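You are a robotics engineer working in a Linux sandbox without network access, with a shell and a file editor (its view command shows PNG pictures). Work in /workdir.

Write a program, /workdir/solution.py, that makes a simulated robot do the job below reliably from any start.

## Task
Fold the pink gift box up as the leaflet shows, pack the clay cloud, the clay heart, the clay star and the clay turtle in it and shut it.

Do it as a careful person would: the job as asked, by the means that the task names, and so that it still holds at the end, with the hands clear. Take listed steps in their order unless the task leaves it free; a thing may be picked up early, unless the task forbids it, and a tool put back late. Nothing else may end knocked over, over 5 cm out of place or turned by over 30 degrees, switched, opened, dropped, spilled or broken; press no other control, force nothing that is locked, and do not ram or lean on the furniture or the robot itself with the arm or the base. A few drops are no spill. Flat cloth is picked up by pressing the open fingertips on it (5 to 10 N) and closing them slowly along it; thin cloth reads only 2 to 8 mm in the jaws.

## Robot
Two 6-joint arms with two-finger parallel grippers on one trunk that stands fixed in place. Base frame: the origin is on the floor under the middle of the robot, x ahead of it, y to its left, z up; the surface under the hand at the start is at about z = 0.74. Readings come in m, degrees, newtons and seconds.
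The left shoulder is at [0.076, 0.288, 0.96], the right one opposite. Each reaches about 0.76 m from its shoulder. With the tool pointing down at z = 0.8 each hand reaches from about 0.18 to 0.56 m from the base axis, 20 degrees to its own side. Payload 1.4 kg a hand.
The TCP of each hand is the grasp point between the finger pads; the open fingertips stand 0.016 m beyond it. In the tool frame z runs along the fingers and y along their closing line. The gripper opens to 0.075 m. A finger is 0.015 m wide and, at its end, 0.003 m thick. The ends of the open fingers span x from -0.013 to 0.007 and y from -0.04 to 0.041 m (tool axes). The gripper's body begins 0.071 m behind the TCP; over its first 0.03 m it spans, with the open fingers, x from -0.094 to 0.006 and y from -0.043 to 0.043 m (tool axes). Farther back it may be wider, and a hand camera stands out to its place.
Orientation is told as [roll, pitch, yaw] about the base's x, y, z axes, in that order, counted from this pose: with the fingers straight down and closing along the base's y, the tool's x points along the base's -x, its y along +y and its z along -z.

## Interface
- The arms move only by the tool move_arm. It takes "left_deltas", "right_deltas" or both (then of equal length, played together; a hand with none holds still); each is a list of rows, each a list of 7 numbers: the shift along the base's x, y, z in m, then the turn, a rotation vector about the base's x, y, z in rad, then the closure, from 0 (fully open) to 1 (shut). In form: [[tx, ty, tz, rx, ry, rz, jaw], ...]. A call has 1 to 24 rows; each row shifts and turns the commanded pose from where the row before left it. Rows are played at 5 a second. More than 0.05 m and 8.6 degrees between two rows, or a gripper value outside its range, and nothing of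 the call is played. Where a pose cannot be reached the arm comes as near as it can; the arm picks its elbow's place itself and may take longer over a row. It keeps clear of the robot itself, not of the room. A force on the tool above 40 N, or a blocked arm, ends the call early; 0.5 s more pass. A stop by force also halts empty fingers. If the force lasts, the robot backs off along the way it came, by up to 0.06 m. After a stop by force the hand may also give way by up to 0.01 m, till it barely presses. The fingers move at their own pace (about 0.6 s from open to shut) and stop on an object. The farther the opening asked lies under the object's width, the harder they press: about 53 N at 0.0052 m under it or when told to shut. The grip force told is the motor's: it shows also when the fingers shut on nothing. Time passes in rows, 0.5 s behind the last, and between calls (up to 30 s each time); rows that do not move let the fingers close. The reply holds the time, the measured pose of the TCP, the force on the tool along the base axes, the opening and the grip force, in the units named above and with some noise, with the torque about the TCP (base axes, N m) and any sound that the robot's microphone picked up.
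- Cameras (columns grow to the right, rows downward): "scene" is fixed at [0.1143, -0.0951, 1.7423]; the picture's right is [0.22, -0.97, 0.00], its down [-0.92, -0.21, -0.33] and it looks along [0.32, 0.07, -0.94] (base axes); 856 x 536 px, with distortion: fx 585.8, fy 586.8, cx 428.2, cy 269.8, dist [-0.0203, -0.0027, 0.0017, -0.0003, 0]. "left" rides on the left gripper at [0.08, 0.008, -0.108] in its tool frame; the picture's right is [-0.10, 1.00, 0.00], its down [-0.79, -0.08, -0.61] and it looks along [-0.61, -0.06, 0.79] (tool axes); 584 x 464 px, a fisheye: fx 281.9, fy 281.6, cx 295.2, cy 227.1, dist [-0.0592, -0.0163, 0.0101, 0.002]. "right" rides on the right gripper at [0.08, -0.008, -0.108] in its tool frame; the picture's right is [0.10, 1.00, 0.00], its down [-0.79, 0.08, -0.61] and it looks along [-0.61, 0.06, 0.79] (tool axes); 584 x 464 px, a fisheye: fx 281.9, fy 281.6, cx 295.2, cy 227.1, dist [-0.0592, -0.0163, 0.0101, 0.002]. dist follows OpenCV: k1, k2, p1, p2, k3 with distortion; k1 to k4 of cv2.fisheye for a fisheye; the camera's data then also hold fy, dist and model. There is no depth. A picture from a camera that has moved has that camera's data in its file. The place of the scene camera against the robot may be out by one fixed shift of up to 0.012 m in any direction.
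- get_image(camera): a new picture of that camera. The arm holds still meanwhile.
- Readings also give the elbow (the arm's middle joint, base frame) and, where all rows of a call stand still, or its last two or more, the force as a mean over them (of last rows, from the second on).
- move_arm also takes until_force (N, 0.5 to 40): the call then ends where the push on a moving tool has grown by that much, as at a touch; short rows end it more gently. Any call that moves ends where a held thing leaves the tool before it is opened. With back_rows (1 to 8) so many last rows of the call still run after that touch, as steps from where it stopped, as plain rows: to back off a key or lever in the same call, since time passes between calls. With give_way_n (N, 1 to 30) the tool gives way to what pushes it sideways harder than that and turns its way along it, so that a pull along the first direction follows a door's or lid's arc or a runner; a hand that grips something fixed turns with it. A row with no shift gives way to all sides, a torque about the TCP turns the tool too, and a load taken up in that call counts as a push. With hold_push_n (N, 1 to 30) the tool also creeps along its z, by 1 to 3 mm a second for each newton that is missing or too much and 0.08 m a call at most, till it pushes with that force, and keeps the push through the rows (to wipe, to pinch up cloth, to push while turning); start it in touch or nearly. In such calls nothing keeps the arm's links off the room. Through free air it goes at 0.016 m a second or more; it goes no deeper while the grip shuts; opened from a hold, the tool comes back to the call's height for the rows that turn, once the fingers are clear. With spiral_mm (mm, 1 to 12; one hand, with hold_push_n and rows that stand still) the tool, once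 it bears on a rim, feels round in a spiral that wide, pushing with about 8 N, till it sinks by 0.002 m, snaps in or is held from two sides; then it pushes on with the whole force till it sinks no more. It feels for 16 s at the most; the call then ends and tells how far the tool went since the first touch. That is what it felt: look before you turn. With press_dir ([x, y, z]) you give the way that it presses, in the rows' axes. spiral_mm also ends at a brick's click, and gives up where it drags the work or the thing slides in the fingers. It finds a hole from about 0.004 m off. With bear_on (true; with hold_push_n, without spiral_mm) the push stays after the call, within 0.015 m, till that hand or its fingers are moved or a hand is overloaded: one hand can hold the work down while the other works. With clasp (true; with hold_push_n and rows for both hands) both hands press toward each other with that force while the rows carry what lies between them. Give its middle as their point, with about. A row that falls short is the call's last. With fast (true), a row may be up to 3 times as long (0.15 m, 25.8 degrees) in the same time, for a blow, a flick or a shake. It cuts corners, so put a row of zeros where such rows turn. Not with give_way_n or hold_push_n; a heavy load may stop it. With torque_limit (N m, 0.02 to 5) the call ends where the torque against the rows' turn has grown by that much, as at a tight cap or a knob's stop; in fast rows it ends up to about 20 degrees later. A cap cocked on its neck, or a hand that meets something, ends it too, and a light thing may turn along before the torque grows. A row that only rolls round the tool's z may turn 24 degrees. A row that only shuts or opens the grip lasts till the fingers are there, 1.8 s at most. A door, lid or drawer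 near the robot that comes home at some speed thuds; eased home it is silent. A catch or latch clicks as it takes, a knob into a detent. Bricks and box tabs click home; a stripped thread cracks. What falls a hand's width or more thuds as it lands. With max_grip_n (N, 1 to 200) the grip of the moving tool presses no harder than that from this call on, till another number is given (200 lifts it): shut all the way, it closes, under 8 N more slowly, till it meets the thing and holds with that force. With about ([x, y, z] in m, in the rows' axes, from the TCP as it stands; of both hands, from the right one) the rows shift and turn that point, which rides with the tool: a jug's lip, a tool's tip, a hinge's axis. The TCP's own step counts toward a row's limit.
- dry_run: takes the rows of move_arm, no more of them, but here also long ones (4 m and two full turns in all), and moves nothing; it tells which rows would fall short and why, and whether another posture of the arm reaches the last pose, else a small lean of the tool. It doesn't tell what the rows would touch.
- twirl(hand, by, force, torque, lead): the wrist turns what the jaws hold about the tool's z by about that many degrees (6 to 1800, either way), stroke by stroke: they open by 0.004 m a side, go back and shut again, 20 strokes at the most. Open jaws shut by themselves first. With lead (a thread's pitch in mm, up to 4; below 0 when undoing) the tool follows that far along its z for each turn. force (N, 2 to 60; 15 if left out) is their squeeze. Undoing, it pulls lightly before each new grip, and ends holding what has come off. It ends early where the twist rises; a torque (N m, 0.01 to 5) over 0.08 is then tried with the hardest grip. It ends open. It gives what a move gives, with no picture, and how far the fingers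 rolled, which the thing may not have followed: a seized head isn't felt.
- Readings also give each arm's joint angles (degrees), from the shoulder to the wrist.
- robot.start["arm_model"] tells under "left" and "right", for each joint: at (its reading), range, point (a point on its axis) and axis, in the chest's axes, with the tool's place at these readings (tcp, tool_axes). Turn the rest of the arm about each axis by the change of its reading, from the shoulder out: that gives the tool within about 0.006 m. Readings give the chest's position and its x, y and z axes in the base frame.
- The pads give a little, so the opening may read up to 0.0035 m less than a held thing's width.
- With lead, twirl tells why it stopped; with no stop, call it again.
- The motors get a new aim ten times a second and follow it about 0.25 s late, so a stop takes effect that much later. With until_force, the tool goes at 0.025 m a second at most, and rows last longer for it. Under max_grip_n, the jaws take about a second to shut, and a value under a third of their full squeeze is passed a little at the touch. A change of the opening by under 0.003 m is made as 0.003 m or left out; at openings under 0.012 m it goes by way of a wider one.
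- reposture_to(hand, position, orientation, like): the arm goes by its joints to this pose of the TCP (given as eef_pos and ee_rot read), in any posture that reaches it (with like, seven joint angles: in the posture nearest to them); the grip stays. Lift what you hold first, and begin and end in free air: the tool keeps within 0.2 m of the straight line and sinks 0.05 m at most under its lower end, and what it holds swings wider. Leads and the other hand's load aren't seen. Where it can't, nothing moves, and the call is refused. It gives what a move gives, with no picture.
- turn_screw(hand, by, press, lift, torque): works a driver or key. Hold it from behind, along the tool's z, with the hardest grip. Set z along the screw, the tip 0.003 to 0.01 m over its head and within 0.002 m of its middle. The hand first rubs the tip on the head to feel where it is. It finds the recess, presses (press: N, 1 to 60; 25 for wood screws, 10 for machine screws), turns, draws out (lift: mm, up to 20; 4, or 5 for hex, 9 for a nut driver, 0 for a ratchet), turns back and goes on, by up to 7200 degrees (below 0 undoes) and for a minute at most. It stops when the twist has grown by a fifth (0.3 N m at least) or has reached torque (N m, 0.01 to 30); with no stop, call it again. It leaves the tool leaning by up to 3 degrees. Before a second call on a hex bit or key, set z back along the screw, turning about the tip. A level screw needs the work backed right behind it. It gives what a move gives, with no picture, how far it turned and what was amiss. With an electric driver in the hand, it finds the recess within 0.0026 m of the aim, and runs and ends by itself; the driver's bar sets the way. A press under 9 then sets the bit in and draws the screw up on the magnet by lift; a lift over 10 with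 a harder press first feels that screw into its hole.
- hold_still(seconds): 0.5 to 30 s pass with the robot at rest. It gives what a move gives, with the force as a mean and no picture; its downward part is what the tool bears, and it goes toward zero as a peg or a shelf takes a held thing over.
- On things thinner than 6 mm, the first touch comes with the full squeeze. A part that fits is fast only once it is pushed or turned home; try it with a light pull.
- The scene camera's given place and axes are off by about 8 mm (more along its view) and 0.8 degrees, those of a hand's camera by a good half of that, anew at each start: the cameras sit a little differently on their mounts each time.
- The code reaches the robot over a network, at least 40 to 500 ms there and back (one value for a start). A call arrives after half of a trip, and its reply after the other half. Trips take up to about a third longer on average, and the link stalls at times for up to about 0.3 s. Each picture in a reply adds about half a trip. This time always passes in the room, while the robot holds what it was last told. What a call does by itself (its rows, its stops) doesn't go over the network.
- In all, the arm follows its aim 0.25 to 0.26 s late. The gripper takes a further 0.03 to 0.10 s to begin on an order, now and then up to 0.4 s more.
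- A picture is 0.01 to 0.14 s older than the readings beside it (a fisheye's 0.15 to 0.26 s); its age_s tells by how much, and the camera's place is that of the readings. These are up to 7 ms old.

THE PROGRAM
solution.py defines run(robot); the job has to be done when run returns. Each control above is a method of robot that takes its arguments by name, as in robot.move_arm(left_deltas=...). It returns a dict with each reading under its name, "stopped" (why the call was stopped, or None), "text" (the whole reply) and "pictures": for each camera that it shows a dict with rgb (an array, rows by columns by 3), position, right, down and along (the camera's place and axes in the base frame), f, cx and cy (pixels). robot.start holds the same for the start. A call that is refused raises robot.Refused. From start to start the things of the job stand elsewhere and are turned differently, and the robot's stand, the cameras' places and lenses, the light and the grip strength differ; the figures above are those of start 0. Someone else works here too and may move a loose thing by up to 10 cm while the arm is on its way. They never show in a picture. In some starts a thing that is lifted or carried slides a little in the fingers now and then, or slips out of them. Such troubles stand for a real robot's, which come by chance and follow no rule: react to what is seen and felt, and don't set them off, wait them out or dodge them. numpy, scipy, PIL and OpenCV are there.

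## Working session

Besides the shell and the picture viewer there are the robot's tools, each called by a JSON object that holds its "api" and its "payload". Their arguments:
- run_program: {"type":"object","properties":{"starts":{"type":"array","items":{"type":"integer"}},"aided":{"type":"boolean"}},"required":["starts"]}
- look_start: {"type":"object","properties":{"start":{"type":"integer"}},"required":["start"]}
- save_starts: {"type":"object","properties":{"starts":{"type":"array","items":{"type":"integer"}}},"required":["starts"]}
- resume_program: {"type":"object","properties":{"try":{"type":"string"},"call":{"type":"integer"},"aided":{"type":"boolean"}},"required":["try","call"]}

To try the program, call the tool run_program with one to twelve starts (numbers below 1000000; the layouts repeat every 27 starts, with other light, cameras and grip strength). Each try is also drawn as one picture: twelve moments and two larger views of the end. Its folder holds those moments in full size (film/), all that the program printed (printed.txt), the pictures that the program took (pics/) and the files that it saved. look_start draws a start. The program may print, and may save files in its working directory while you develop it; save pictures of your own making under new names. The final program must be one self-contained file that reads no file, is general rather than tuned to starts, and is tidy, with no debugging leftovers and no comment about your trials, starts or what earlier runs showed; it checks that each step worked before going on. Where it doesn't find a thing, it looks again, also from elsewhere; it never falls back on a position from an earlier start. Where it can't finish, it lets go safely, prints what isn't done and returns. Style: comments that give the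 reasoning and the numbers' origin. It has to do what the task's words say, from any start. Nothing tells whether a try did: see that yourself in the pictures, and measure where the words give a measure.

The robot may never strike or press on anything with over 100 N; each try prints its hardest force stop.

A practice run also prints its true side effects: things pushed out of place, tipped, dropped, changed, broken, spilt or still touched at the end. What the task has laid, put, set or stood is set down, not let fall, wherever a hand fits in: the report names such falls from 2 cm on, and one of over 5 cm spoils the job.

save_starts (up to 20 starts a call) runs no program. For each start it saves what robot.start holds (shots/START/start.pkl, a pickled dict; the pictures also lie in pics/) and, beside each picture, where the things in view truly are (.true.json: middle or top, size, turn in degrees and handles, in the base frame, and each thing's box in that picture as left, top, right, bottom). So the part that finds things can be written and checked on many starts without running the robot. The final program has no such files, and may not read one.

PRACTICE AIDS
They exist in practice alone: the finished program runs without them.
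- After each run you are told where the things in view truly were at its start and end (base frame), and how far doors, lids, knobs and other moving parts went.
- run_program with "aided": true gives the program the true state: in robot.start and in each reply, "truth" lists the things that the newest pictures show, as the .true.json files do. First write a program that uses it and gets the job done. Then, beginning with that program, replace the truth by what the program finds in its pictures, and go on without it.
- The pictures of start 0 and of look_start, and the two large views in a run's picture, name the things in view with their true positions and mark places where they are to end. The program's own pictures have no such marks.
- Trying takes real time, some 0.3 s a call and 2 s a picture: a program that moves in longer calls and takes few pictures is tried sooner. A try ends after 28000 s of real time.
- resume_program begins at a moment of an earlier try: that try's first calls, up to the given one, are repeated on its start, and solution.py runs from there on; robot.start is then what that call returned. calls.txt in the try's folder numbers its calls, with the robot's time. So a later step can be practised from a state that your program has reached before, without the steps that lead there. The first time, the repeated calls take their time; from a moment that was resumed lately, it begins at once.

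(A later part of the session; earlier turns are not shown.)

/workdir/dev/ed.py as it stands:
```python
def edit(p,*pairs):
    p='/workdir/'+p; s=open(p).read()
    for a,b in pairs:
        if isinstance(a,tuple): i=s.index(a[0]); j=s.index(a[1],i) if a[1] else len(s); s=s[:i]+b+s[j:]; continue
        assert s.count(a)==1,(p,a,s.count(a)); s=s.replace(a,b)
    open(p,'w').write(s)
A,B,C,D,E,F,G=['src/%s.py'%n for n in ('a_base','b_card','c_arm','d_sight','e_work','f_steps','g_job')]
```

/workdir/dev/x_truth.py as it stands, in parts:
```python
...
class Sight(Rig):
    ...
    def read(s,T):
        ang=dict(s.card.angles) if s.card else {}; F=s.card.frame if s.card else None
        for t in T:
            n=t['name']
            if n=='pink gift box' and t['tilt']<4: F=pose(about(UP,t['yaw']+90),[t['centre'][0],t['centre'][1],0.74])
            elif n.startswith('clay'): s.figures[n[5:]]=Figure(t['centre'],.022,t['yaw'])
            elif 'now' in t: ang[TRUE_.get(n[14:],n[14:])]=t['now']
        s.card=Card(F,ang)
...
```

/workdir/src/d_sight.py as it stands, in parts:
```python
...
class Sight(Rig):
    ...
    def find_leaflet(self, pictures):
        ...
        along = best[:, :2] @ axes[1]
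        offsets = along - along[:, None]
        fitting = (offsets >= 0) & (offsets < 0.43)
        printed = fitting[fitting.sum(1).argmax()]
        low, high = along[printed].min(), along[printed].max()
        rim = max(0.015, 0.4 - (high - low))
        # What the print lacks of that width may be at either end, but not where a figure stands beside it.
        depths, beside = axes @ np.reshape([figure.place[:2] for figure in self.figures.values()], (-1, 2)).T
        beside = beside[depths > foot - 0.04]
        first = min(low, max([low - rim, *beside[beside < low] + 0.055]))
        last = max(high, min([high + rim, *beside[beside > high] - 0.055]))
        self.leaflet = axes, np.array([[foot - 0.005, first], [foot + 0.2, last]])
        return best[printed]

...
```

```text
truly, parts that move: pink gift box right back ear turns from 90 (shut) to 0 (open) degrees: 0 at the start, -21.8 to 148.3 on the way, 89.4 at the end; pink gift box right side turns from 90 (shut) to 0 (open) degrees: -0 at the start, -0 to 145.9 on the way, 89.5 at the end; pink gift box left front ear turns from 90 (shut) to 0 (open) degrees: -0 at the start, -35.1 to 141.3 on the way, 89.6 at the end; pink gift box left side turns from 90 (shut) to 0 (open) degrees: -0 at the start, -0.2 to 150.5 on the way, 90.1 at the end; pink gift box right lid wing turns from 90 (shut) to 0 (open) degrees: 0 at the start, 0 to 156 on the way, 92.2 at the end; pink gift box back wall turns from 90 (shut) to 0 (open) degrees: -0 at the start, -0.8 to 90.5 on the way, 87.5 at the end; pink gift box front wall turns from 90 (shut) to 0 (open) degrees: -0 at the start, -4.2 to 90.9 on the way, 89.4 at the end; pink gift box wall top turns from 90 (shut) to 0 (open) degrees: -0 at the start, -0.8 to 97.2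 on the way, 87.9 at the end
Trouble in putting the star aside: stopped in row 3 (left hand): the held thing left the tool; the commanded pose is now the measu
Trouble in raising the first side: the blank slips off the finger
Trouble in packing the star: no way to carry the star
The box is folded, packed and shut.

start 99: the program ran to its end; ended at 1619 s after 651 calls; force stops 0; side effects: none; picture: runs/069_start99/film.png
truly, at the start (base frame, m): pink gift box middle [0.363, -0.071, 0.741], turned -89.0 degrees; clay cloud middle [0.473, 0.233, 0.749], turned -168.0 degrees; pink gift box inside top [0.365, -0.071, 0.743], turned -89.0 degrees; clay heart middle [0.348, 0.13, 0.749], turned 173.0 degrees; clay star middle [0.62, -0.23, 0.749], turned -148.0 degrees; clay turtle middle [0.556, -0.3, 0.749], turned 151.0 degrees; pink gift box left side middle [0.361, 0.032, 0.741], turned to -0.0 degrees (shut 90.0, open 0.0); pink gift box left front ear middle [0.253, 0.029, 0.741], turned to -0.0 degrees (shut 90.0, open 0.0); pink gift box right side middle [0.365, -0.173, 0.741], turned to -0.0 degrees (shut 90.0, open 0.0); pink gift box left back ear middle [0.467, 0.034, 0.741], turned to 0.0 degrees (shut 90.0, open 0.0); pink gift box right front ear middle [0.257, -0.175, 0.741], turned to -0.0 degrees (shut 90.0, open 0.0); pink gift box front wall middle [0.256, -0.073, 0.741], turned to -0.0 degrees (shut 90.0, open 0.0); pink gift box right back ear middle [0.472, -0.17, 0.741], turned to 0.0 degrees (shut 90.0, open 0.0); pink gift box wall top middle [0.227, -0.073, 0.741], turned to -0.0 degrees (shut 90.0, open 0.0); pink gift box inner wall middle [0.198, -0.074, 0.741], turned to 0.0 degrees (shut 90.0, open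 0.0); pink gift box back wall middle [0.47, -0.068, 0.741], turned to -0.0 degrees (shut 90.0, open 0.0)
truly, at the end (base frame, m): pink gift box wall top middle [0.434, -0.078, 0.793], turned to 88.2 degrees (shut 90.0, open 0.0); pink gift box front wall middle [0.433, -0.081, 0.767], turned to 89.4 degrees (shut 90.0, open 0.0); pink gift box inner wall middle [0.435, -0.074, 0.768], turned to 91.0 degrees (shut 90.0, open 0.0); pink gift box lid flap middle [0.436, -0.07, 0.765], turned to 87.3 degrees (shut 90.0, open 0.0); pink gift box back wall middle [0.476, 0.077, 0.767], turned to 89.6 degrees (shut 90.0, open 0.0); pink gift box left lid wing middle [0.387, 0.02, 0.769], turned to 93.0 degrees (shut 90.0, open 0.0); pink gift box left side middle [0.381, 0.018, 0.767], turned to 90.5 degrees (shut 90.0, open 0.0); pink gift box lid middle [0.456, 0.003, 0.789], turned to 92.8 degrees (shut 90.0, open 0.0); pink gift box right side middle [0.529, -0.022, 0.767], turned to 89.5 degrees (shut 90.0, open 0.0)
truly, parts that move: pink gift box left side turns from 90 (shut) to 0 (open) degrees: -0 at the start, -0 to 152.4 on the way, 90.5 at the end; pink gift box left front ear turns from 90 (shut) to 0 (open) degrees: -0 at the start, -50.9 to 142.3 on the way, 89.6 at the end; pink gift box right side turns from 90 (shut) to 0 (open) degrees: -0 at the start, -0.3 to 147.6 on the way, 89.5 at the end; pink gift box left back ear turns from 90 (shut) to 0 (open) degrees: 0 at the start, -50.9 to 152 on the way, 89.6 at the end; pink gift box right front ear turns from 90 (shut) to 0 (open) degrees: -0 at the start, -26.2 to 141.8 on the way, 89.6 at the end; pink gift box front wall turns from 90 (shut) to 0 (open) degrees: -0 at the start, -3.8 to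 90.6 on the way, 89.4 at the end; pink gift box right back ear turns from 90 (shut) to 0 (open) degrees: 0 at the start, -26.6 to 147.8 on the way, 89.6 at the end; pink gift box wall top turns from 90 (shut) to 0 (open) degrees: -0 at the start, -0.1 to 96.5 on the way, 88.2 at the end
The box is folded, packed and shut.

start 102: the program ran to its end; ended at 1666 s after 858 calls; force stops 0; side effects: none; picture: runs/069_start102/film.png
truly, at the start (base frame, m): pink gift box middle [0.367, -0.116, 0.741], turned -82.0 degrees; clay cloud middle [0.311, 0.134, 0.749], turned 121.0 degrees; pink gift box inside top [0.369, -0.116, 0.743], turned -82.0 degrees; clay heart middle [0.462, 0.165, 0.749], turned -142.0 degrees; clay star middle [0.402, -0.269, 0.749], turned -61.0 degrees; clay turtle middle [0.553, -0.316, 0.749], turned 120.0 degrees; pink gift box left side middle [0.353, -0.015, 0.741], turned to -0.0 degrees (shut 90.0, open 0.0); pink gift box left front ear middle [0.247, -0.029, 0.741], turned to -0.0 degrees (shut 90.0, open 0.0); pink gift box left back ear middle [0.459, 0.0, 0.741], turned to 0.0 degrees (shut 90.0, open 0.0); pink gift box right front ear middle [0.274, -0.231, 0.741], turned to -0.0 degrees (shut 90.0, open 0.0); pink gift box right side middle [0.381, -0.217, 0.741], turned to -0.0 degrees (shut 90.0, open 0.0); pink gift box front wall middle [0.261, -0.13, 0.741], turned to -0.0 degrees (shut 90.0, open 0.0); pink gift box wall top middle [0.232, -0.134, 0.741], turned to -0.0 degrees (shut 90.0, open 0.0); pink gift box inner wall middle [0.204, -0.138, 0.741], turned to 0.0 degrees (shut 90.0, open 0.0); pink gift box back wall middle [0.473, -0.101, 0.741], turned to -0.0 degrees (shut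 90.0, open 0.0); pink gift box right back ear middle [0.487, -0.202, 0.741], turned to 0.0 degrees (shut 90.0, open 0.0)
truly, at the end (base frame, m): pink gift box middle [0.403, -0.016, 0.741], turned -130.0 degrees; clay cloud middle [0.25, 0.347, 0.749], turned -88.0 degrees; pink gift box inside top [0.404, -0.017, 0.743], turned -130.0 degrees; clay heart middle [0.323, 0.396, 0.749], turned -24.0 degrees; clay star middle [0.419, 0.398, 0.749], turned 127.0 degrees; clay turtle middle [0.362, 0.344, 0.749], turned -31.0 degrees; pink gift box right side middle [0.35, -0.079, 0.766], turned to 76.6 degrees (shut 90.0, open 0.0); pink gift box right back ear middle [0.429, -0.11, 0.773], turned to 85.9 degrees (shut 90.0, open 0.0); pink gift box wall top middle [0.319, 0.056, 0.787], turned to 24.8 degrees (shut 90.0, open 0.0); pink gift box right lid wing middle [0.505, -0.224, 0.751], turned to 0.0 degrees (shut 90.0, open 0.0); pink gift box inner wall middle [0.335, 0.042, 0.803], turned to 69.6 degrees (shut 90.0, open 0.0); pink gift box left front ear middle [0.373, 0.07, 0.766], turned to 88.5 degrees (shut 90.0, open 0.0); pink gift box front wall middle [0.33, 0.046, 0.763], turned to 55.8 degrees (shut 90.0, open 0.0); pink gift box right front ear middle [0.306, -0.004, 0.773], turned to 83.1 degrees (shut 90.0, open 0.0); pink gift box back wall middle [0.485, -0.086, 0.744], turned to 5.4 degrees (shut 90.0, open 0.0); pink gift box lid middle [0.562, -0.152, 0.751], turned to -2.1 degrees (shut 90.0, open 0.0)
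truly, parts that move: pink gift box left side turns from 90 (shut) to 0 (open) degrees: -0 at the start, -0 to 157.9 on the way, 91.3 at the end; pink gift box left front ear turns from 90 (shut) to 0 (open) degrees: -0 at the start, -67.2 to 142.4 on the way, 88.5 at the end; pink gift box left back ear turns from 90 (shut) to 0 (open) degrees: 0 at the start, -67.2 to 151.7 on the way, 89.1 at the end; pink gift box right front ear turns from 90 (shut) to 0 (open) degrees: -0 at the start, -17.3 to 141.1 on the way, 83.1 at the end; pink gift box right side turns from 90 (shut) to 0 (open) degrees: -0 at the start, -0.1 to 144.2 on the way, 76.6 at the end; pink gift box front wall turns from 90 (shut) to 0 (open) degrees: -0 at the start, -4.1 to 96.8 on the way, 55.8 at the end; pink gift box wall top turns from 90 (shut) to 0 (open) degrees: -0 at the start, -1.9 to 91.2 on the way, 24.8 at the end; pink gift box inner wall turns from 90 (shut) to 0 (open) degrees: 0 at the start, 0 to 120.4 on the way, 69.6 at the end
Trouble in folding 4 ears: stopped in row 13 (right hand): the held thing left the tool; the commanded pose is now the measured on
Trouble in folding 1 ears: stopped in row 16 (right hand): the held thing left the tool; the commanded pose is now the measured on
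Trouble in folding 1 ears: stopped in row 16 (right hand): the held thing left the tool; the commanded pose is now the measured on
Trouble in rolling the front over: the inner wall is not down
Trouble in rolling the front over: the inner wall is not down
Trouble in rolling the front over: the inner wall is not down
Trouble in rolling the front over: the inner wall is not down
Trouble in rolling the front over: the inner wall is not down
Trouble in rolling the front over: the inner wall is not down
DEV STOP before rolling the front over

start 105: the program ran to its end; ended at 1748 s after 765 calls; force stops 0; side effects: none; picture: runs/069_start105/film.png
truly, at the start (base frame, m): pink gift box middle [0.448, -0.052, 0.741], turned -128.0 degrees; clay cloud middle [0.507, 0.192, 0.749], turned 179.0 degrees; pink gift box inside top [0.449, -0.053, 0.743], turned -128.0 degrees; clay heart middle [0.35, 0.168, 0.749], turned -179.0 degrees; clay star middle [0.32, -0.261, 0.749], turned -156.0 degrees; clay turtle middle [0.631, -0.358, 0.749], turned -152.0 degrees; pink gift box right side middle [0.385, -0.132, 0.741], turned to -0.0 degrees (shut 90.0, open 0.0); pink gift box right back ear middle [0.469, -0.198, 0.741], turned to 0.0 degrees (shut 90.0, open 0.0); pink gift box right front ear middle [0.301, -0.066, 0.741], turned to -0.0 degrees (shut 90.0, open 0.0); pink gift box inner wall middle [0.318, 0.05, 0.741], turned to 0.0 degrees (shut 90.0, open 0.0); pink gift box back wall middle [0.532, -0.118, 0.741], turned to -0.0 degrees (shut 90.0, open 0.0); pink gift box wall top middle [0.341, 0.032, 0.741], turned to -0.0 degrees (shut 90.0, open 0.0); pink gift box front wall middle [0.364, 0.014, 0.741], turned to -0.0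 degrees (shut 90.0, open 0.0); pink gift box right lid wing middle [0.559, -0.255, 0.741], turned to 0.0 degrees (shut 90.0, open 0.0); pink gift box left front ear middle [0.426, 0.095, 0.741], turned to -0.0 degrees (shut 90.0, open 0.0); pink gift box lid middle [0.613, -0.181, 0.741], turned to 0.0 degrees (shut 90.0, open 0.0)
truly, at the end (base frame, m): pink gift box middle [0.39, -0.058, 0.741], turned -4.0 degrees; pink gift box wall top middle [0.384, -0.136, 0.793], turned to 87.7 degrees (shut 90.0, open 0.0); pink gift box front wall middle [0.384, -0.14, 0.767], turned to 89.4 degrees (shut 90.0, open 0.0); pink gift box inner wall middle [0.384, -0.132, 0.768], turned to 91.5 degrees (shut 90.0, open 0.0); pink gift box lid flap middle [0.385, -0.128, 0.77], turned to 86.7 degrees (shut 90.0, open 0.0); pink gift box left side middle [0.313, -0.052, 0.767], turned to 89.5 degrees (shut 90.0, open 0.0); pink gift box left lid wing middle [0.319, -0.049, 0.772], turned to 91.7 degrees (shut 90.0, open 0.0); pink gift box lid middle [0.39, -0.051, 0.792], turned to 93.0 degrees (shut 90.0, open 0.0); pink gift box left back ear middle [0.348, 0.024, 0.767], turned to 89.4 degrees (shut 90.0, open 0.0); pink gift box back wall middle [0.396, 0.025, 0.767], turned to 87.6 degrees (shut 90.0, open 0.0); pink gift box right side middle [0.466, -0.064, 0.767], turned to 90.2 degrees (shut 90.0, open 0.0)
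truly, parts that move: pink gift box right side turns from 90 (shut) to 0 (open) degrees: -0 at the start, -0 to 148.6 on the way, 90.2 at the end; pink gift box right back ear turns from 90 (shut) to 0 (open) degrees: 0 at the start, -28.4 to 152 on the way, 89.5 at the end; pink gift box right front ear turns from 90 (shut) to 0 (open) degrees: -0 at the start, -28 to 141.9 on the way, 89.6 at the end; pink gift box inner wall turns from 90 (shut) to 0 (open) degrees: 0 at the start, -0.5 to 110.7 on the way, 91.5 at the end; pink gift box back wall turns from 90 (shut) to 0 (open) degrees: -0 at the start, -0 to 90.5 on the way, 87.6 at the end; pink gift box wall top turns from 90 (shut) to 0 (open) degrees: -0 at the start, -0 to 98 on the way, 87.7 at the end; pink gift box front wall turns from 90 (shut) to 0 (open) degrees: -0 at the start, -2 to 90.8 on the way, 89.4 at the end; pink gift box right lid wing turns from 90 (shut) to 0 (open) degrees: 0 at the start, 0 to 156.4 on the way, 92.3 at the end
Trouble in packing the star: the star is not in the left hand
Trouble in packing the star: the star is not in the left hand
The box is folded, packed and shut.

start 106: the program ran to its end; ended at 1498 s after 758 calls; force stops 1, the hardest at 40 N; side effects: none; picture: runs/069_start106/film.png
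truly, at the start (base frame, m): pink gift box middle [0.336, -0.076, 0.741], turned -82.0 degrees; clay cloud middle [0.329, 0.125, 0.749], turned 164.0 degrees; pink gift box inside top [0.337, -0.075, 0.743], turned -82.0 degrees; clay heart middle [0.497, 0.18, 0.749], turned 4.0 degrees; clay star middle [0.621, -0.261, 0.749], turned 87.0 degrees; clay turtle middle [0.431, -0.302, 0.749], turned -138.0 degrees; pink gift box right side middle [0.35, -0.177, 0.741], turned to -0.0 degrees (shut 90.0, open 0.0); pink gift box left side middle [0.322, 0.025, 0.741], turned to -0.0 degrees (shut 90.0, open 0.0); pink gift box left back ear middle [0.427, 0.04, 0.741], turned to 0.0 degrees (shut 90.0, open 0.0); pink gift box right front ear middle [0.244, -0.192, 0.741], turned to -0.0 degrees (shut 90.0, open 0.0); pink gift box right back ear middle [0.456, -0.162, 0.741], turned to 0.0 degrees (shut 90.0, open 0.0); pink gift box left front ear middle [0.215, 0.01, 0.741], turned to -0.0 degrees (shut 90.0, open 0.0); pink gift box back wall middle [0.442, -0.061, 0.741], turned to -0.0 degrees (shut 90.0, open 0.0); pink gift box front wall middle [0.23, -0.091, 0.741], turned to -0.0 degrees (shut 90.0, open 0.0); pink gift box left lid wing middle [0.533, 0.045, 0.741], turned to 0.0 degrees (shut 90.0, open 0.0); pink gift box wall top middle [0.201, -0.095, 0.741], turned to -0.0 degrees (shut 90.0, open 0.0)
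truly, at the end (base frame, m): pink gift box middle [0.427, 0.048, 0.741], turned 0.0 degrees; pink gift box left back ear middle [0.379, 0.127, 0.767], turned to 89.4 degrees (shut 90.0, open 0.0); pink gift box back wall middle [0.427, 0.131, 0.767], turned to 87.5 degrees (shut 90.0, open 0.0); pink gift box left lid wing middle [0.356, 0.052, 0.773], turned to 92.9 degrees (shut 90.0, open 0.0); pink gift box left side middle [0.35, 0.049, 0.767], turned to 89.5 degrees (shut 90.0, open 0.0); pink gift box lid middle [0.427, 0.055, 0.793], turned to 92.1 degrees (shut 90.0, open 0.0); pink gift box wall top middle [0.426, -0.03, 0.793], turned to 83.3 degrees (shut 90.0, open 0.0); pink gift box front wall middle [0.426, -0.034, 0.767], turned to 89.5 degrees (shut 90.0, open 0.0); pink gift box inner wall middle [0.426, -0.026, 0.768], turned to 95.9 degrees (shut 90.0, open 0.0); pink gift box lid flap middle [0.426, -0.022, 0.772], turned to 87.5 degrees (shut 90.0, open 0.0); pink gift box right side middle [0.503, 0.048, 0.767], turned to 90.3 degrees (shut 90.0, open 0.0); box leaflet middle [0.667, 0.321, 0.873], turned -92.0 degrees
truly, parts that move: pink gift box right side turns from 90 (shut) to 0 (open) degrees: -0 at the start, -0.1 to 149.5 on the way, 90.3 at the end; pink gift box left side turns from 90 (shut) to 0 (open) degrees: -0 at the start, -0 to 144.8 on the way, 89.5 at the end; pink gift box left back ear turns from 90 (shut) to 0 (open) degrees: 0 at the start, -19 to 151.4 on the way, 89.4 at the end; pink gift box right front ear turns from 90 (shut) to 0 (open) degrees: -0 at the start, -31.3 to 141 on the way, 89.6 at the end; pink gift box right back ear turns from 90 (shut) to 0 (open) degrees: 0 at the start, -31.8 to 152.2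 on the way, 89.5 at the end; pink gift box left front ear turns from 90 (shut) to 0 (open) degrees: -0 at the start, -18.7 to 142 on the way, 89.6 at the end; pink gift box back wall turns from 90 (shut) to 0 (open) degrees: -0 at the start, -0.7 to 90.5 on the way, 87.5 at the end; pink gift box front wall turns from 90 (shut) to 0 (open) degrees: -0 at the start, -1 to 90.8 on the way, 89.5 at the end
Trouble in raising the first side: the blank slips off the finger
Trouble in raising the first side: stopped in row 6 (left hand): the force on the tool passed its limit at 40 N (the readings are 
Trouble in packing the star: no way to carry the star
The box is folded, packed and shut.

start 111: the program ran to its end; ended at 360 s after 211 calls; force stops 0; side effects: none; picture: runs/069_start111/film.png
truly, at the start (base frame, m): pink gift box middle [0.416, -0.057, 0.741], turned 170.0 degrees; clay cloud middle [0.644, 0.155, 0.749], turned 78.0 degrees; pink gift box inside top [0.416, -0.059, 0.743], turned 170.0 degrees; clay heart middle [0.587, -0.27, 0.749], turned -73.0 degrees; clay star middle [0.262, -0.202, 0.749], turned -92.0 degrees; clay turtle middle [0.22, -0.063, 0.749], turned 86.0 degrees; pink gift box right front ear middle [0.334, 0.066, 0.741], turned to -0.0 degrees (shut 90.0, open 0.0); pink gift box right lid wing middle [0.29, -0.251, 0.741], turned to 0.0 degrees (shut 90.0, open 0.0); pink gift box right side middle [0.316, -0.04, 0.741], turned to -0.0 degrees (shut 90.0, open 0.0); pink gift box lid middle [0.381, -0.264, 0.741], turned to 0.0 degrees (shut 90.0, open 0.0); pink gift box right back ear middle [0.298, -0.145, 0.741], turned to 0.0 degrees (shut 90.0, open 0.0); pink gift box back wall middle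 [0.398, -0.163, 0.741], turned to -0.0 degrees (shut 90.0, open 0.0); pink gift box lid flap middle [0.364, -0.359, 0.741], turned to 0.0 degrees (shut 90.0, open 0.0); pink gift box front wall middle [0.435, 0.048, 0.741], turned to -0.0 degrees (shut 90.0, open 0.0); pink gift box wall top middle [0.44, 0.077, 0.741], turned to -0.0 degrees (shut 90.0, open 0.0); pink gift box inner wall middle [0.445, 0.105, 0.741], turned to 0.0 degrees (shut 90.0, open 0.0)
truly, at the end (base frame, m): pink gift box middle [0.414, -0.058, 0.742], turned 169.0 degrees; clay cloud middle [0.644, 0.155, 0.749], turned 78.0 degrees; pink gift box inside top [0.413, -0.059, 0.743], turned 169.0 degrees; clay heart middle [0.587, -0.27, 0.749], turned -73.0 degrees; clay star middle [0.341, 0.191, 0.749], turned 1.0 degrees; clay turtle middle [0.267, 0.19, 0.749], turned 81.0 degrees; pink gift box right lid wing middle [0.284, -0.249, 0.742], turned to 0.0 degrees (shut 90.0, open 0.0); pink gift box lid flap middle [0.356, -0.359, 0.742], turned to 0.0 degrees (shut 90.0, open 0.0); pink gift box lid middle [0.374, -0.263, 0.741], turned to -0.0 degrees (shut 90.0, open 0.0); pink gift box right back ear middle [0.293, -0.143, 0.742], turned to 0.0 degrees (shut 90.0, open 0.0); pink gift box back wall middle [0.393, -0.163, 0.742], turned to 0.0 degrees (shut 90.0, open 0.0); pink gift box left lid wing middle [0.464, -0.284, 0.742], turned to 0.0 degrees (shut 90.0, open 0.0); pink gift box right front ear middle [0.334, 0.067, 0.742], turned to 0.0 degrees (shut 90.0, open 0.0); pink gift box left back ear middle [0.494, -0.182, 0.742], turned to 0.0 degrees (shut 90.0, open 0.0); pink gift box right side middle [0.313, -0.038, 0.742], turned to 0.0 degrees (shut 90.0, open 0.0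); pink gift box inner wall middle [0.445, 0.104, 0.742], turned to -0.0 degrees (shut 90.0, open 0.0)
truly, parts that move: pink gift box right front ear turns from 90 (shut) to 0 (open) degrees: -0 at the start, -0 to -0 on the way, 0 at the end; pink gift box right lid wing turns from 90 (shut) to 0 (open) degrees: 0 at the start, 0 to 0 on the way, 0 at the end; pink gift box right side turns from 90 (shut) to 0 (open) degrees: -0 at the start, -0 to -0 on the way, 0 at the end; pink gift box lid turns from 90 (shut) to 0 (open) degrees: 0 at the start, 0 to 0 on the way, -0 at the end; pink gift box right back ear turns from 90 (shut) to 0 (open) degrees: 0 at the start, 0 to 0 on the way, 0 at the end; pink gift box back wall turns from 90 (shut) to 0 (open) degrees: -0 at the start, -0 to -0 on the way, 0 at the end; pink gift box lid flap turns from 90 (shut) to 0 (open) degrees: 0 at the start, 0 to 0 on the way, 0 at the end; pink gift box front wall turns from 90 (shut) to 0 (open) degrees: -0 at the start, -0 to -0 on the way, 0 at the end
Trouble in putting the star aside: stopped in row 3 (right hand): the held thing left the tool; the commanded pose is now the meas
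Trouble in putting the heart aside: no way to reach the heart
Trouble in putting the heart aside: no way to reach the heart
Trouble in putting the heart aside: no way to reach the heart
Trouble in putting the heart aside: no way to reach the heart
Trouble in putting the heart aside: no way to reach the heart
Trouble in putting the heart aside: no way to reach the heart
Trouble in putting the heart aside: no way to reach the heart
Not done: putting the heart aside, and what follows it.

start 123: the program ran to its end; ended at 1292 s after 617 calls; force stops 0; side effects: none; picture: runs/069_start123/film.png
truly, at the start (base frame, m): pink gift box middle [0.391, -0.077, 0.741], turned -80.0 degrees; clay cloud middle [0.441, 0.287, 0.749], turned 59.0 degrees; pink gift box inside top [0.393, -0.077, 0.743], turned -80.0 degrees; clay heart middle [0.538, 0.203, 0.749], turned -160.0 degrees; clay star middle [0.724, -0.168, 0.749], turned -41.0 degrees; clay turtle middle [0.531, -0.236, 0.749], turned -69.0 degrees; pink gift box left side middle [0.373, 0.024, 0.741], turned to -0.0 degrees (shut 90.0, open 0.0); pink gift box left front ear middle [0.268, 0.005, 0.741], turned to -0.0 degrees (shut 90.0, open 0.0); pink gift box left back ear middle [0.478, 0.042, 0.741], turned to 0.0 degrees (shut 90.0, open 0.0); pink gift box front wall middle [0.286, -0.096, 0.741], turned to -0.0 degrees (shut 90.0, open 0.0); pink gift box wall top middle [0.257, -0.101, 0.741], turned to -0.0 degrees (shut 90.0, open 0.0); pink gift box inner wall middle [0.229, -0.106, 0.741], turned to 0.0 degrees (shut 90.0, open 0.0); pink gift box back wall middle [0.497, -0.058, 0.741], turned to -0.0 degrees (shut 90.0, open 0.0); pink gift box left lid wing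 middle [0.584, 0.051, 0.741], turned to 0.0 degrees (shut 90.0, open 0.0); pink gift box right side middle [0.409, -0.177, 0.741], turned to -0.0 degrees (shut 90.0, open 0.0); pink gift box right front ear middle [0.304, -0.196, 0.741], turned to -0.0 degrees (shut 90.0, open 0.0)
truly, at the end (base frame, m): pink gift box wall top middle [0.369, -0.154, 0.793], turned to 83.6 degrees (shut 90.0, open 0.0); pink gift box front wall middle [0.368, -0.157, 0.767], turned to 89.5 degrees (shut 90.0, open 0.0); pink gift box lid flap middle [0.37, -0.145, 0.773], turned to 87.6 degrees (shut 90.0, open 0.0); pink gift box inner wall middle [0.369, -0.15, 0.768], turned to 95.5 degrees (shut 90.0, open 0.0); pink gift box left lid wing middle [0.309, -0.063, 0.774], turned to 91.7 degrees (shut 90.0, open 0.0); pink gift box left side middle [0.303, -0.066, 0.767], turned to 89.6 degrees (shut 90.0, open 0.0); pink gift box lid middle [0.38, -0.069, 0.793], turned to 92.0 degrees (shut 90.0, open 0.0); pink gift box right side middle [0.455, -0.086, 0.767], turned to 89.6 degrees (shut 90.0, open 0.0); pink gift box left back ear middle [0.342, 0.008, 0.767], turned to 89.4 degrees (shut 90.0, open 0.0); pink gift box back wall middle [0.39, 0.006, 0.767], turned to 87.5 degrees (shut 90.0, open 0.0)
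truly, parts that move: pink gift box left side turns from 90 (shut) to 0 (open) degrees: -0 at the start, -0 to 147.2 on the way, 89.6 at the end; pink gift box left front ear turns from 90 (shut) to 0 (open) degrees: -0 at the start, -25.3 to 142 on the way, 89.6 at the end; pink gift box left back ear turns from 90 (shut) to 0 (open) degrees: 0 at the start, -25.7 to 151.3 on the way, 89.4 at the end; pink gift box front wall turns from 90 (shut) to 0 (open) degrees: -0 at the start, -1.6 to 90.8 on the way, 89.5 at the end; pink gift box wall top turns from 90 (shut) to 0 (open) degrees: -0 at the start, -0 to 96.3 on the way, 83.6 at the end; pink gift box inner wall turns from 90 (shut) to 0 (open) degrees: 0 at the start, 0 to 108.3 on the way, 95.5 at the end; pink gift box back wall turns from 90 (shut) to 0 (open) degrees: -0 at the start, -0 to 90.5 on the way, 87.5 at the end; pink gift box left lid wing turns from 90 (shut) to 0 (open) degrees: 0 at the start, 0 to 155.5 on the way, 91.7 at the end
The box is folded, packed and shut.

start 85: the program ran to its end; ended at 1681 s after 736 calls; force stops 1, the hardest at 40 N; side effects: none; picture: runs/069_start85/film.png
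truly, at the start (base frame, m): pink gift box middle [0.302, 0.079, 0.741], turned -102.0 degrees; clay cloud middle [0.352, 0.308, 0.749], turned -136.0 degrees; pink gift box inside top [0.303, 0.079, 0.743], turned -102.0 degrees; clay heart middle [0.331, 0.42, 0.749], turned -89.0 degrees; clay star middle [0.572, -0.137, 0.749], turned 153.0 degrees; clay turtle middle [0.294, -0.099, 0.749], turned -35.0 degrees; pink gift box right side middle [0.281, -0.021, 0.741], turned to -0.0 degrees (shut 90.0, open 0.0); pink gift box left side middle [0.322, 0.179, 0.741], turned to -0.0 degrees (shut 90.0, open 0.0); pink gift box left back ear middle [0.427, 0.158, 0.741], turned to 0.0 degrees (shut 90.0, open 0.0); pink gift box right front ear middle [0.176, 0.001, 0.741], turned to -0.0 degrees (shut 90.0, open 0.0); box leaflet middle [0.595, 0.403, 0.873], turned -106.0 degrees; pink gift box right back ear middle [0.386, -0.042, 0.741], turned to 0.0 degrees (shut 90.0, open 0.0); pink gift box left front ear middle [0.217, 0.201, 0.741], turned to -0.0 degrees (shut 90.0, open 0.0); pink gift box front wall middle [0.197, 0.101, 0.741], turned to -0.0 degrees (shut 90.0, open 0.0); pink gift box back wall middle [0.407, 0.058, 0.741], turned to -0.0 degrees (shut 90.0, open 0.0); pink gift box wall top middle [0.168, 0.107, 0.741], turned to -0.0 degrees (shut 90.0, open 0.0)
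truly, at the end (base frame, m): pink gift box back wall middle [0.373, -0.253, 0.767], turned to 87.6 degrees (shut 90.0, open 0.0); pink gift box right lid wing middle [0.319, -0.163, 0.771], turned to 93.1 degrees (shut 90.0, open 0.0); pink gift box right side middle [0.314, -0.158, 0.767], turned to 90.9 degrees (shut 90.0, open 0.0); pink gift box lid middle [0.388, -0.179, 0.791], turned to 93.8 degrees (shut 90.0, open 0.0); pink gift box wall top middle [0.404, -0.095, 0.793], turned to 87.3 degrees (shut 90.0, open 0.0); pink gift box left side middle [0.464, -0.187, 0.767], turned to 89.6 degrees (shut 90.0, open 0.0); pink gift box lid flap middle [0.403, -0.103, 0.768], turned to 85.9 degrees (shut 90.0, open 0.0); pink gift box inner wall middle [0.403, -0.099, 0.768], turned to 91.9 degrees (shut 90.0, open 0.0); pink gift box front wall middle [0.405, -0.092, 0.767], turned to 89.5 degrees (shut 90.0, open 0.0); box leaflet middle [0.595, 0.403, 0.873], turned -106.0 degrees
truly, parts that move: pink gift box right side turns from 90 (shut) to 0 (open) degrees: -0 at the start, -0 to 146.8 on the way, 90.9 at the end; pink gift box left side turns from 90 (shut) to 0 (open) degrees: -0 at the start, -0 to 139.9 on the way, 89.6 at the end; pink gift box left back ear turns from 90 (shut) to 0 (open) degrees: 0 at the start, -5.6 to 152.4 on the way, 89.4 at the end; pink gift box right front ear turns from 90 (shut) to 0 (open) degrees: -0 at the start, -23.9 to 141.2 on the way, 89.6 at the end; pink gift box right back ear turns from 90 (shut) to 0 (open) degrees: 0 at the start, -24.2 to 152.3 on the way, 89.5 at the end; pink gift box left front ear turns from 90 (shut) to 0 (open) degrees: -0 at the start, -5.5 to 139.8 on the way, 89.6 at the end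; pink gift box front wall turns from 90 (shut) to 0 (open) degrees: -0 at the start, -6.8 to 92.8 on the way, 89.5 at the end; pink gift box back wall turns from 90 (shut) to 0 (open) degrees: -0 at the start, -1.4 to 90.5 on the way, 87.6 at the end
Trouble in raising the first side: stopped in row 11 (right hand): the force on the tool passed its limit at 40 N (the readings ar
Trouble in raising the left side: stopped in row 6 (left hand): the arm was blocked (hand on something outside); the commanded pos
Trouble in raising the left side: stopped in row 6 (left hand): the arm was blocked (hand on something outside); the commanded pos
Trouble in raising the left side: stopped in row 6 (left hand): the arm was blocked (hand on something outside); the commanded pos
Trouble in raising the left side: stopped in row 6 (left hand): the arm was blocked (hand on something outside); the commanded pos
The box is folded, packed and shut.

start 86: the program ran to its end; ended at 1343 s after 617 calls; force stops 0; side effects: none; picture: runs/069_start86/film.png
truly, at the start (base frame, m): pink gift box middle [0.371, 0.045, 0.741], turned -103.0 degrees; clay cloud middle [0.484, 0.327, 0.749], turned 79.0 degrees; pink gift box inside top [0.373, 0.045, 0.743], turned -103.0 degrees; clay heart middle [0.391, 0.229, 0.749], turned -161.0 degrees; clay star middle [0.471, -0.209, 0.749], turned 44.0 degrees; clay turtle middle [0.549, -0.179, 0.749], turned 47.0 degrees; pink gift box left front ear middle [0.29, 0.169, 0.741], turned to -0.0 degrees (shut 90.0, open 0.0); pink gift box left side middle [0.394, 0.144, 0.741], turned to -0.0 degrees (shut 90.0, open 0.0); pink gift box front wall middle [0.267, 0.07, 0.741], turned to -0.0 degrees (shut 90.0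, open 0.0); pink gift box wall top middle [0.238, 0.076, 0.741], turned to -0.0 degrees (shut 90.0, open 0.0); pink gift box inner wall middle [0.211, 0.083, 0.741], turned to 0.0 degrees (shut 90.0, open 0.0); pink gift box left back ear middle [0.498, 0.12, 0.741], turned to 0.0 degrees (shut 90.0, open 0.0); pink gift box back wall middle [0.475, 0.02, 0.741], turned to -0.0 degrees (shut 90.0, open 0.0); pink gift box right front ear middle [0.243, -0.029, 0.741], turned to -0.0 degrees (shut 90.0, open 0.0); pink gift box right side middle [0.347, -0.054, 0.741], turned to -0.0 degrees (shut 90.0, open 0.0); pink gift box left lid wing middle [0.599, 0.085, 0.741], turned to 0.0 degrees (shut 90.0, open 0.0)
truly, at the end (base frame, m): pink gift box wall top middle [0.417, -0.114, 0.793], turned to 88.9 degrees (shut 90.0, open 0.0); pink gift box front wall middle [0.417, -0.117, 0.767], turned to 89.4 degrees (shut 90.0, open 0.0); pink gift box inner wall middle [0.418, -0.11, 0.767], turned to 90.3 degrees (shut 90.0, open 0.0); pink gift box left back ear middle [0.395, 0.049, 0.767], turned to 89.6 degrees (shut 90.0, open 0.0); pink gift box left side middle [0.354, -0.024, 0.767], turned to 90.1 degrees (shut 90.0, open 0.0); pink gift box left lid wing middle [0.36, -0.022, 0.769], turned to 92.2 degrees (shut 90.0, open 0.0); pink gift box lid middle [0.431, -0.031, 0.789], turned to 93.2 degrees (shut 90.0, open 0.0); pink gift box back wall middle [0.443, 0.045, 0.767], turned to 89.3 degrees (shut 90.0, open 0.0); pink gift box right side middle [0.505, -0.048, 0.767], turned to 89.5 degrees (shut 90.0, open 0.0)
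truly, parts that move: pink gift box left front ear turns from 90 (shut) to 0 (open) degrees: -0 at the start, -27.8 to 140.8 on the way, 89.6 at the end; pink gift box left side turns from 90 (shut) to 0 (open) degrees: -0 at the start, -1.2 to 148.4 on the way, 90.1 at the end; pink gift box front wall turns from 90 (shut) to 0 (open) degrees: -0 at the start, -4.7 to 92.2 on the way, 89.4 at the end; pink gift box wall top turns from 90 (shut) to 0 (open) degrees: -0 at the start, -0.6 to 97.2 on the way, 88.9 at the end; pink gift box inner wall turns from 90 (shut) to 0 (open) degrees: 0 at the start, -0.1 to 108 on the way, 90.3 at the end; pink gift box left back ear turns from 90 (shut) to 0 (open) degrees: 0 at the start, -27.8 to 152.3 on the way, 89.6 at the end; pink gift box back wall turns from 90 (shut) to 0 (open) degrees: -0 at the start, -0 to 90.5 on the way, 89.3 at the end; pink gift box right front ear turns from 90 (shut) to 0 (open) degrees: -0 at the start, -12.8 to 140.9 on the way, 89.6 at the end
The box is folded, packed and shut.

start 90: the program ran to its end; ended at 1542 s after 677 calls; force stops 0; side effects: none; picture: runs/069_start90/film.png
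truly, at the start (base frame, m): pink gift box middle [0.364, -0.062, 0.741], turned -93.0 degrees; clay cloud middle [0.415, 0.217, 0.749], turned 173.0 degrees; pink gift box inside top [0.365, -0.062, 0.743], turned -93.0 degrees; clay heart middle [0.53, 0.111, 0.749], turned 108.0 degrees; clay star middle [0.685, -0.208, 0.749], turned 128.0 degrees; clay turtle middle [0.528, -0.243, 0.749], turned 2.0 degrees; pink gift box left front ear middle [0.263, 0.047, 0.741], turned to -0.0 degrees (shut 90.0, open 0.0); pink gift box left side middle [0.37, 0.04, 0.741], turned to -0.0 degrees (shut 90.0, open 0.0); pink gift box left back ear middle [0.476, 0.034, 0.741], turned to 0.0 degrees (shut 90.0, open 0.0); pink gift box front wall middle [0.257, -0.055, 0.741], turned to -0.0 degrees (shut 90.0, open 0.0); pink gift box wall top middle [0.228, -0.054, 0.741], turned to -0.0 degrees (shut 90.0, open 0.0); pink gift box inner wall middle [0.199, -0.052, 0.741], turned to 0.0 degrees (shut 90.0, open 0.0); pink gift box back wall middle [0.471, -0.068, 0.741], turned to -0.0 degrees (shut 90.0, open 0.0); pink gift box left lid wing middle [0.581, 0.017, 0.741], turned to 0.0 degrees (shut 90.0, open 0.0); pink gift box right front ear middle [0.25, -0.157, 0.741], turned to -0.0 degrees (shut 90.0, open 0.0); pink gift box right side middle [0.358, -0.164, 0.741], turned to -0.0 degrees (shut 90.0, open 0.0)
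truly, at the end (base frame, m): pink gift box left back ear middle [0.378, 0.132, 0.767], turned to 89.5 degrees (shut 90.0, open 0.0); pink gift box back wall middle [0.426, 0.134, 0.767], turned to 87.5 degrees (shut 90.0, open 0.0); pink gift box left lid wing middle [0.351, 0.059, 0.774], turned to 92.5 degrees (shut 90.0, open 0.0); pink gift box left side middle [0.345, 0.055, 0.767], turned to 90.0 degrees (shut 90.0, open 0.0); pink gift box lid middle [0.422, 0.059, 0.793], turned to 92.0 degrees (shut 90.0, open 0.0); pink gift box wall top middle [0.418, -0.027, 0.793], turned to 84.6 degrees (shut 90.0, open 0.0); pink gift box front wall middle [0.418, -0.03, 0.767], turned to 89.5 degrees (shut 90.0, open 0.0); pink gift box inner wall middle [0.418, -0.023, 0.768], turned to 94.6 degrees (shut 90.0, open 0.0); pink gift box lid flap middle [0.418, -0.018, 0.773], turned to 87.6 degrees (shut 90.0, open 0.0); pink gift box right side middle [0.498, 0.048, 0.767], turned to 90.6 degrees (shut 90.0, open 0.0)
truly, parts that move: pink gift box left front ear turns from 90 (shut) to 0 (open) degrees: -0 at the start, -15 to 142 on the way, 89.6 at the end; pink gift box left side turns from 90 (shut) to 0 (open) degrees: -0 at the start, -0 to 141.8 on the way, 90 at the end; pink gift box left back ear turns from 90 (shut) to 0 (open) degrees: 0 at the start, -15 to 150.5 on the way, 89.5 at the end; pink gift box front wall turns from 90 (shut) to 0 (open) degrees: -0 at the start, -1.5 to 90.9 on the way, 89.5 at the end; pink gift box wall top turns from 90 (shut) to 0 (open) degrees: -0 at the start, -0.3 to 97.7 on the way, 84.6 at the end; pink gift box inner wall turns from 90 (shut) to 0 (open) degrees: 0 at the start, 0 to 111.1 on the way, 94.6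 at the end; pink gift box back wall turns from 90 (shut) to 0 (open) degrees: -0 at the start, -0 to 90.5 on the way, 87.5 at the end; pink gift box left lid wing turns from 90 (shut) to 0 (open) degrees: 0 at the start, 0 to 156.2 on the way, 92.5 at the end
Trouble in packing the turtle: stopped in row 3 (left hand): the held thing left the tool; the commanded pose is now the measured 
The box is folded, packed and shut.
```

```bash
cd /workdir; sed -n '/raising the first side/,$p' runs/069_start84/log.txt | cut -c1-170 | head -32; grep survey runs/069_start{84,111}/log.txt | cut -c1-200
```

```text
STEP 163 t=300 raising the first side
   plan left side left [ 0.38  0.   -9.77] score 0.58 (None, 0.08) 10.8s
   plan right side right [ 0.4  -0.02  0.23] score 0.70 (None, 0.08) 7.3s
   look 168 l ok 116/3 [-1 -1  0] 
   look 175 l BAD 24/109 x5 [11 42 96] 
Trouble in raising the first side: the card does not look as it should
   at 175 [('first_side', 1786), ('bring', 1602), ('slide', 1628), ('look', 1044)]
   look 179 s ok 213/0 x55 [ 1 -1  0] 
   look 187 rls ok 541/0 x11 [ 1 -2  0] 
  state [  0.393  -0.061 -95.644] 
  figs heart [345 182][ 5 -4] star [267 183][ 3 -3] turtle [ 237 -335][4 2] cloud [647 153][ 3 -2]
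STEP 187 t=356 raising the first side
   plan left side left [ 0.39 -0.   -5.64] score 0.49 (None, 0.08) 7.9s
   plan right side right [ 0.45 -0.06 14.36] score 0.56 (None, 0.08) 4.8s
   look 192 l ok 112/1 [ 1 -2  0] 
   look 199 l BAD 23/91 x5 [  1  26 109] 
Trouble in raising the first side: the card does not look as it should
   at 199 [('first_side', 1786), ('bring', 1602), ('slide', 1628), ('look', 1044)]
   look 203 s ok 213/0 x55 [ 1 -2  0] 
   look 211 rls ok 543/0 x11 [ 1 -2  0] 
  state [  0.453  -0.089 -94.826] 
  figs heart [345 182][ 5 -4] star [268 183][ 4 -3] turtle [ 237 -335][4 2] cloud [647 153][ 3 -2]
STEP 211 t=419 raising the first side
   plan left side left [  0.35  -0.07 -44.83] score 0.29 (None, 0.08) 7.5s
   plan right side right [ 0.39 -0.03  5.17] score 0.30 (None, 0.08) 4.9s
   look 216 l ok 144/3 [ 1 -2  0] 
   look 223 l BAD 22/95 x5 [-17  17  90] 
Trouble in raising the first side: the card does not look as it should
   at 223 [('first_side', 1786), ('bring', 1602), ('slide', 1628), ('look', 1044)]
   look 227 s ok 213/0 x55 [ 1 -2  0] 
   look 235 rls ok 540/0 x11 [ 1 -2  0] 
  state [  0.411  -0.048 -84.825] 
runs/069_start84/log.txt:  survey [ 1. -1.  0.] leaflet [ 0.66 -0.15  1.06 -0.2 ] left_end 0.19 [[-0.2, -0.2, 0.2, -0.3, 0.3, -0.2], [1.1, 0.2, -0.2, -0.0, 2.2, -2.2]]
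runs/069_start111/log.txt:  survey [ 1. -1.  0.] leaflet [ 0.54 -0.24  0.97 -0.2 ] left_end 0.19 [[-0.1, -0.1, 0.2, -0.2, 0.3, -0.1], [1.1, 0.1, -0.1, -0.4, 2.2, -2.0]]
```

```bash
cd /workdir; cat > /tmp/e1.py <<'EOF'
exec(open('/workdir/dev/ed.py').read())
edit(D,("""        beside = beside[depths > foot - 0.04]
        first = min(low, max([low - rim, *beside[beside < low] + 0.055]))
        last = max(high, min([high + rim, *beside[beside > high] - 0.055]))
""","""        beside, middle = beside[(depths > foot) & (depths < foot + 0.2)], (low + high) / 2
        first = max([low - rim, *beside[beside < middle - 0.1] + 0.055])
        last = min([high + rim, *beside[beside > middle + 0.1] - 0.055])
"""))
EOF
python3 /tmp/e1.py; cat dev/tj.sh; wc -l dev/tj.py dev/twin.py 2>/dev/null; cut -c1-220 dev/tj.py | head -50; grep -n "friction" dev/tw*.py | cut -c1-220
```

```text
#!/bin/sh
# tj.sh "starts" opts : twin runs, two at a time
cd /workdir; S="$1"; shift; for n in $S; do echo $n; done | xargs -P 2 -I{} sh -c "timeout 540 python dev/tj.py {} $* > /tmp/o{}.txt 2>&1; cat /tmp/o{}.txt | tail -5"
   40 dev/tj.py
  157 dev/twin.py
  197 total
"""whole job in the twin, with rendered pictures: tj.py START [k=v ...]"""
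import sys,time
exec(open('/workdir/dev/twin.py').read())
import pickle as pk
for _f in ('c_arm','d_sight','e_work','f_steps','g_job'): exec(compile(open(f'/workdir/src/{_f}.py').read(),_f,'exec'))
exec(open('/workdir/dev/x_truth.py').read().split('\n')[5])
N=int(sys.argv[1]); O=dict(a.split('=') for a in sys.argv[2:]); os.makedirs(f'/tmp/tw{N}',exist_ok=True)
SAVE=f'/tmp/tw{N}/'; LOG=SAVE+'log.txt'; open(LOG,'w'); GUARD=O.get('guard','0')=='1'
STOP=lambda s,r,name: O.get('stop','#') in name or r.clock>float(O.get('t',2000))
exec(compile(open('/workdir/dev/x_log.py').read(),'x_log','exec'))
RAYS={}
def render(s,cam,p):
    v=View(p); h,w=p['rgb'].shape[:2]; m,d=s.m,s.d
    if cam not in RAYS: RAYS[cam]=v.rays(np.stack(np.meshgrid(np.arange(w),np.arange(h)),-1).reshape(-1,2))
    F=v.frame@shift([.005,-.006,.008]) if cam=='scene' else s.frame(cam)@s.mount_true[cam]
    r=np.ascontiguousarray(RAYS[cam]@F[:3,:3].T); ids=np.zeros(len(r),'int32'); dist=np.zeros(len(r)); nr=np.zeros(3*len(r))
        if m.geom(g).name.endswith(('cam','stalk')): m.geom(g).group=3 if m.geom(g).name.startswith(cam) else 0
    mujoco.mj_multiRay(m,d,F[:3,3].copy(),r.ravel(),np.array([1,1,1,0,1,1],'uint8'),True,-1,ids,dist,nr,len(r),5); nr=nr.reshape(-1,3)
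    col=np.full((m.ngeom+1,3),35.); col[-1]=120; col[m.geom('table').id]=200,190,172; card=np.zeros(m.ngeom+1,bool)
    for k in NAMES+['tab1','tab-1']: col[m.geom(k).id]=175,112,118; card[m.geom(k).id]=True
    for k in FIG: col[m.geom(k).id]=FIG[k][1]
    c=col[ids]; z=d.xmat[m.geom_bodyid[ids]].reshape(-1,3,3)[:,:,2]; edge=card[ids]&(np.abs(dot(z,nr))<.5)
    # creases are round and pink
    b=m.geom_bodyid[ids[edge]]; loc=np.einsum('nji,nj->ni',d.xmat[b].reshape(-1,3,3),F[:3,3]+r[edge]*dist[edge,None]+.001*nr[edge]-d.xpos[b])
    edge[np.flatnonzero(edge)[np.any([q.holds(loc) for q in PANELS.values()],0)]]=False
    c[edge]=110,100,92; c*=(.7+.3*nr@unit([-.2,.2,.9]))[:,None]
    if cam!='scene': c[RAYS[cam][:,2]<np.cos(1.1)]=0
    return (cv2.GaussianBlur(c.reshape(h,w,3),(0,0),.6)+s.rng.normal(size=(h,w,3))*2).clip(0,255).astype('uint8')
def find_leaflet(s,P):
    a,b=np.array(LEAF[N%27]).reshape(2,2); d=unit(b-a); A=np.array([[d[1],-d[0]],d]); s.leaflet=A,np.array([A@a-.015,A@b+[.15,.015]]); return np.array([[*a,0],[*b,0]])
Sight.find_leaflet=find_leaflet
W=Twin(N,err=float(O.get('err',2)),stiff=float(O.get('stiff',1)),mu=float(O.get('mu',.4))); W.render=render
_n=Job.next_step
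def next_step(s):
    if W.hits: log('  HITS',W.hits); W.hits={}
    return _n(s)
Job.next_step=next_step
t0=time.time(); run(W); log('wall %.0f'%(time.time()-t0),'peak %.0f'%W.peak,W.angles(),{k:apply(inverse(W.frame()),W.frame(k)[:3,3]).round(3).tolist() for k in FIG})
pk.dump(W.film,open(SAVE+'film.pkl','wb'))
dev/twin.py:36:                W+=f'<body name="{h}{j}" gravcomp="1"><inertial pos="{fm(piv[j])}" mass="{[.5,1,.8,.4,.3,.2][j]}" diaginertia=".001 .001 .001"/><joint name="{h}{j}" pos="{fm(piv[j])}" axis="{fm(axes[j])}" 
dev/twin.py:39:            for sg in (1,-1): W+=f'<body name="{h}f{sg}" gravcomp="1"><joint name="{h}f{sg}" type="slide" axis="0 {sg} 0" range="0 .0378" damping="60" armature=".5"/><geom name="{h} finger{sg}" type="mesh"
dev/twin.py:47:            g+=f' mass="{area*.33}" friction="{cmu}" {ct}/>'
dev/twin.py:48:            if name=='inner': g+=''.join(f'<geom name="tab{k}" type="box" pos="-.1893 {k*.0415} .0014" size=".0016 .016 .0014" mass="0" friction="{cmu}" {ct}/>' for k in (1,-1))
dev/twin.py:49:            j=f'<joint name="{name}" pos="{fm(p.crease)}" axis="{fm(p.axis)}" damping="{.004 if "ear" not in name else .0015}" armature="1e-4" range="-1.6 3.08" frictionloss=".002"/>' if p.parent else '<jo
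dev/twin.py:56:            W+=f'<body name="{k}" pos="{at[0]} {at[1]} .7492" quat="{quat(about(UP,at[2]))}"><joint type="free" armature="1e-4" damping="2e-3"/><geom name="{k}" type="mesh" mesh="{k}" mass=".02" friction="
dev/twin.py:58:        s.m=m=mujoco.MjModel.from_xml_string(f'<mujoco><compiler angle="radian" boundmass="1e-5" boundinertia="1e-9"/><option timestep=".002" integrator="implicitfast" cone="elliptic" impratio="20" noslip_
```

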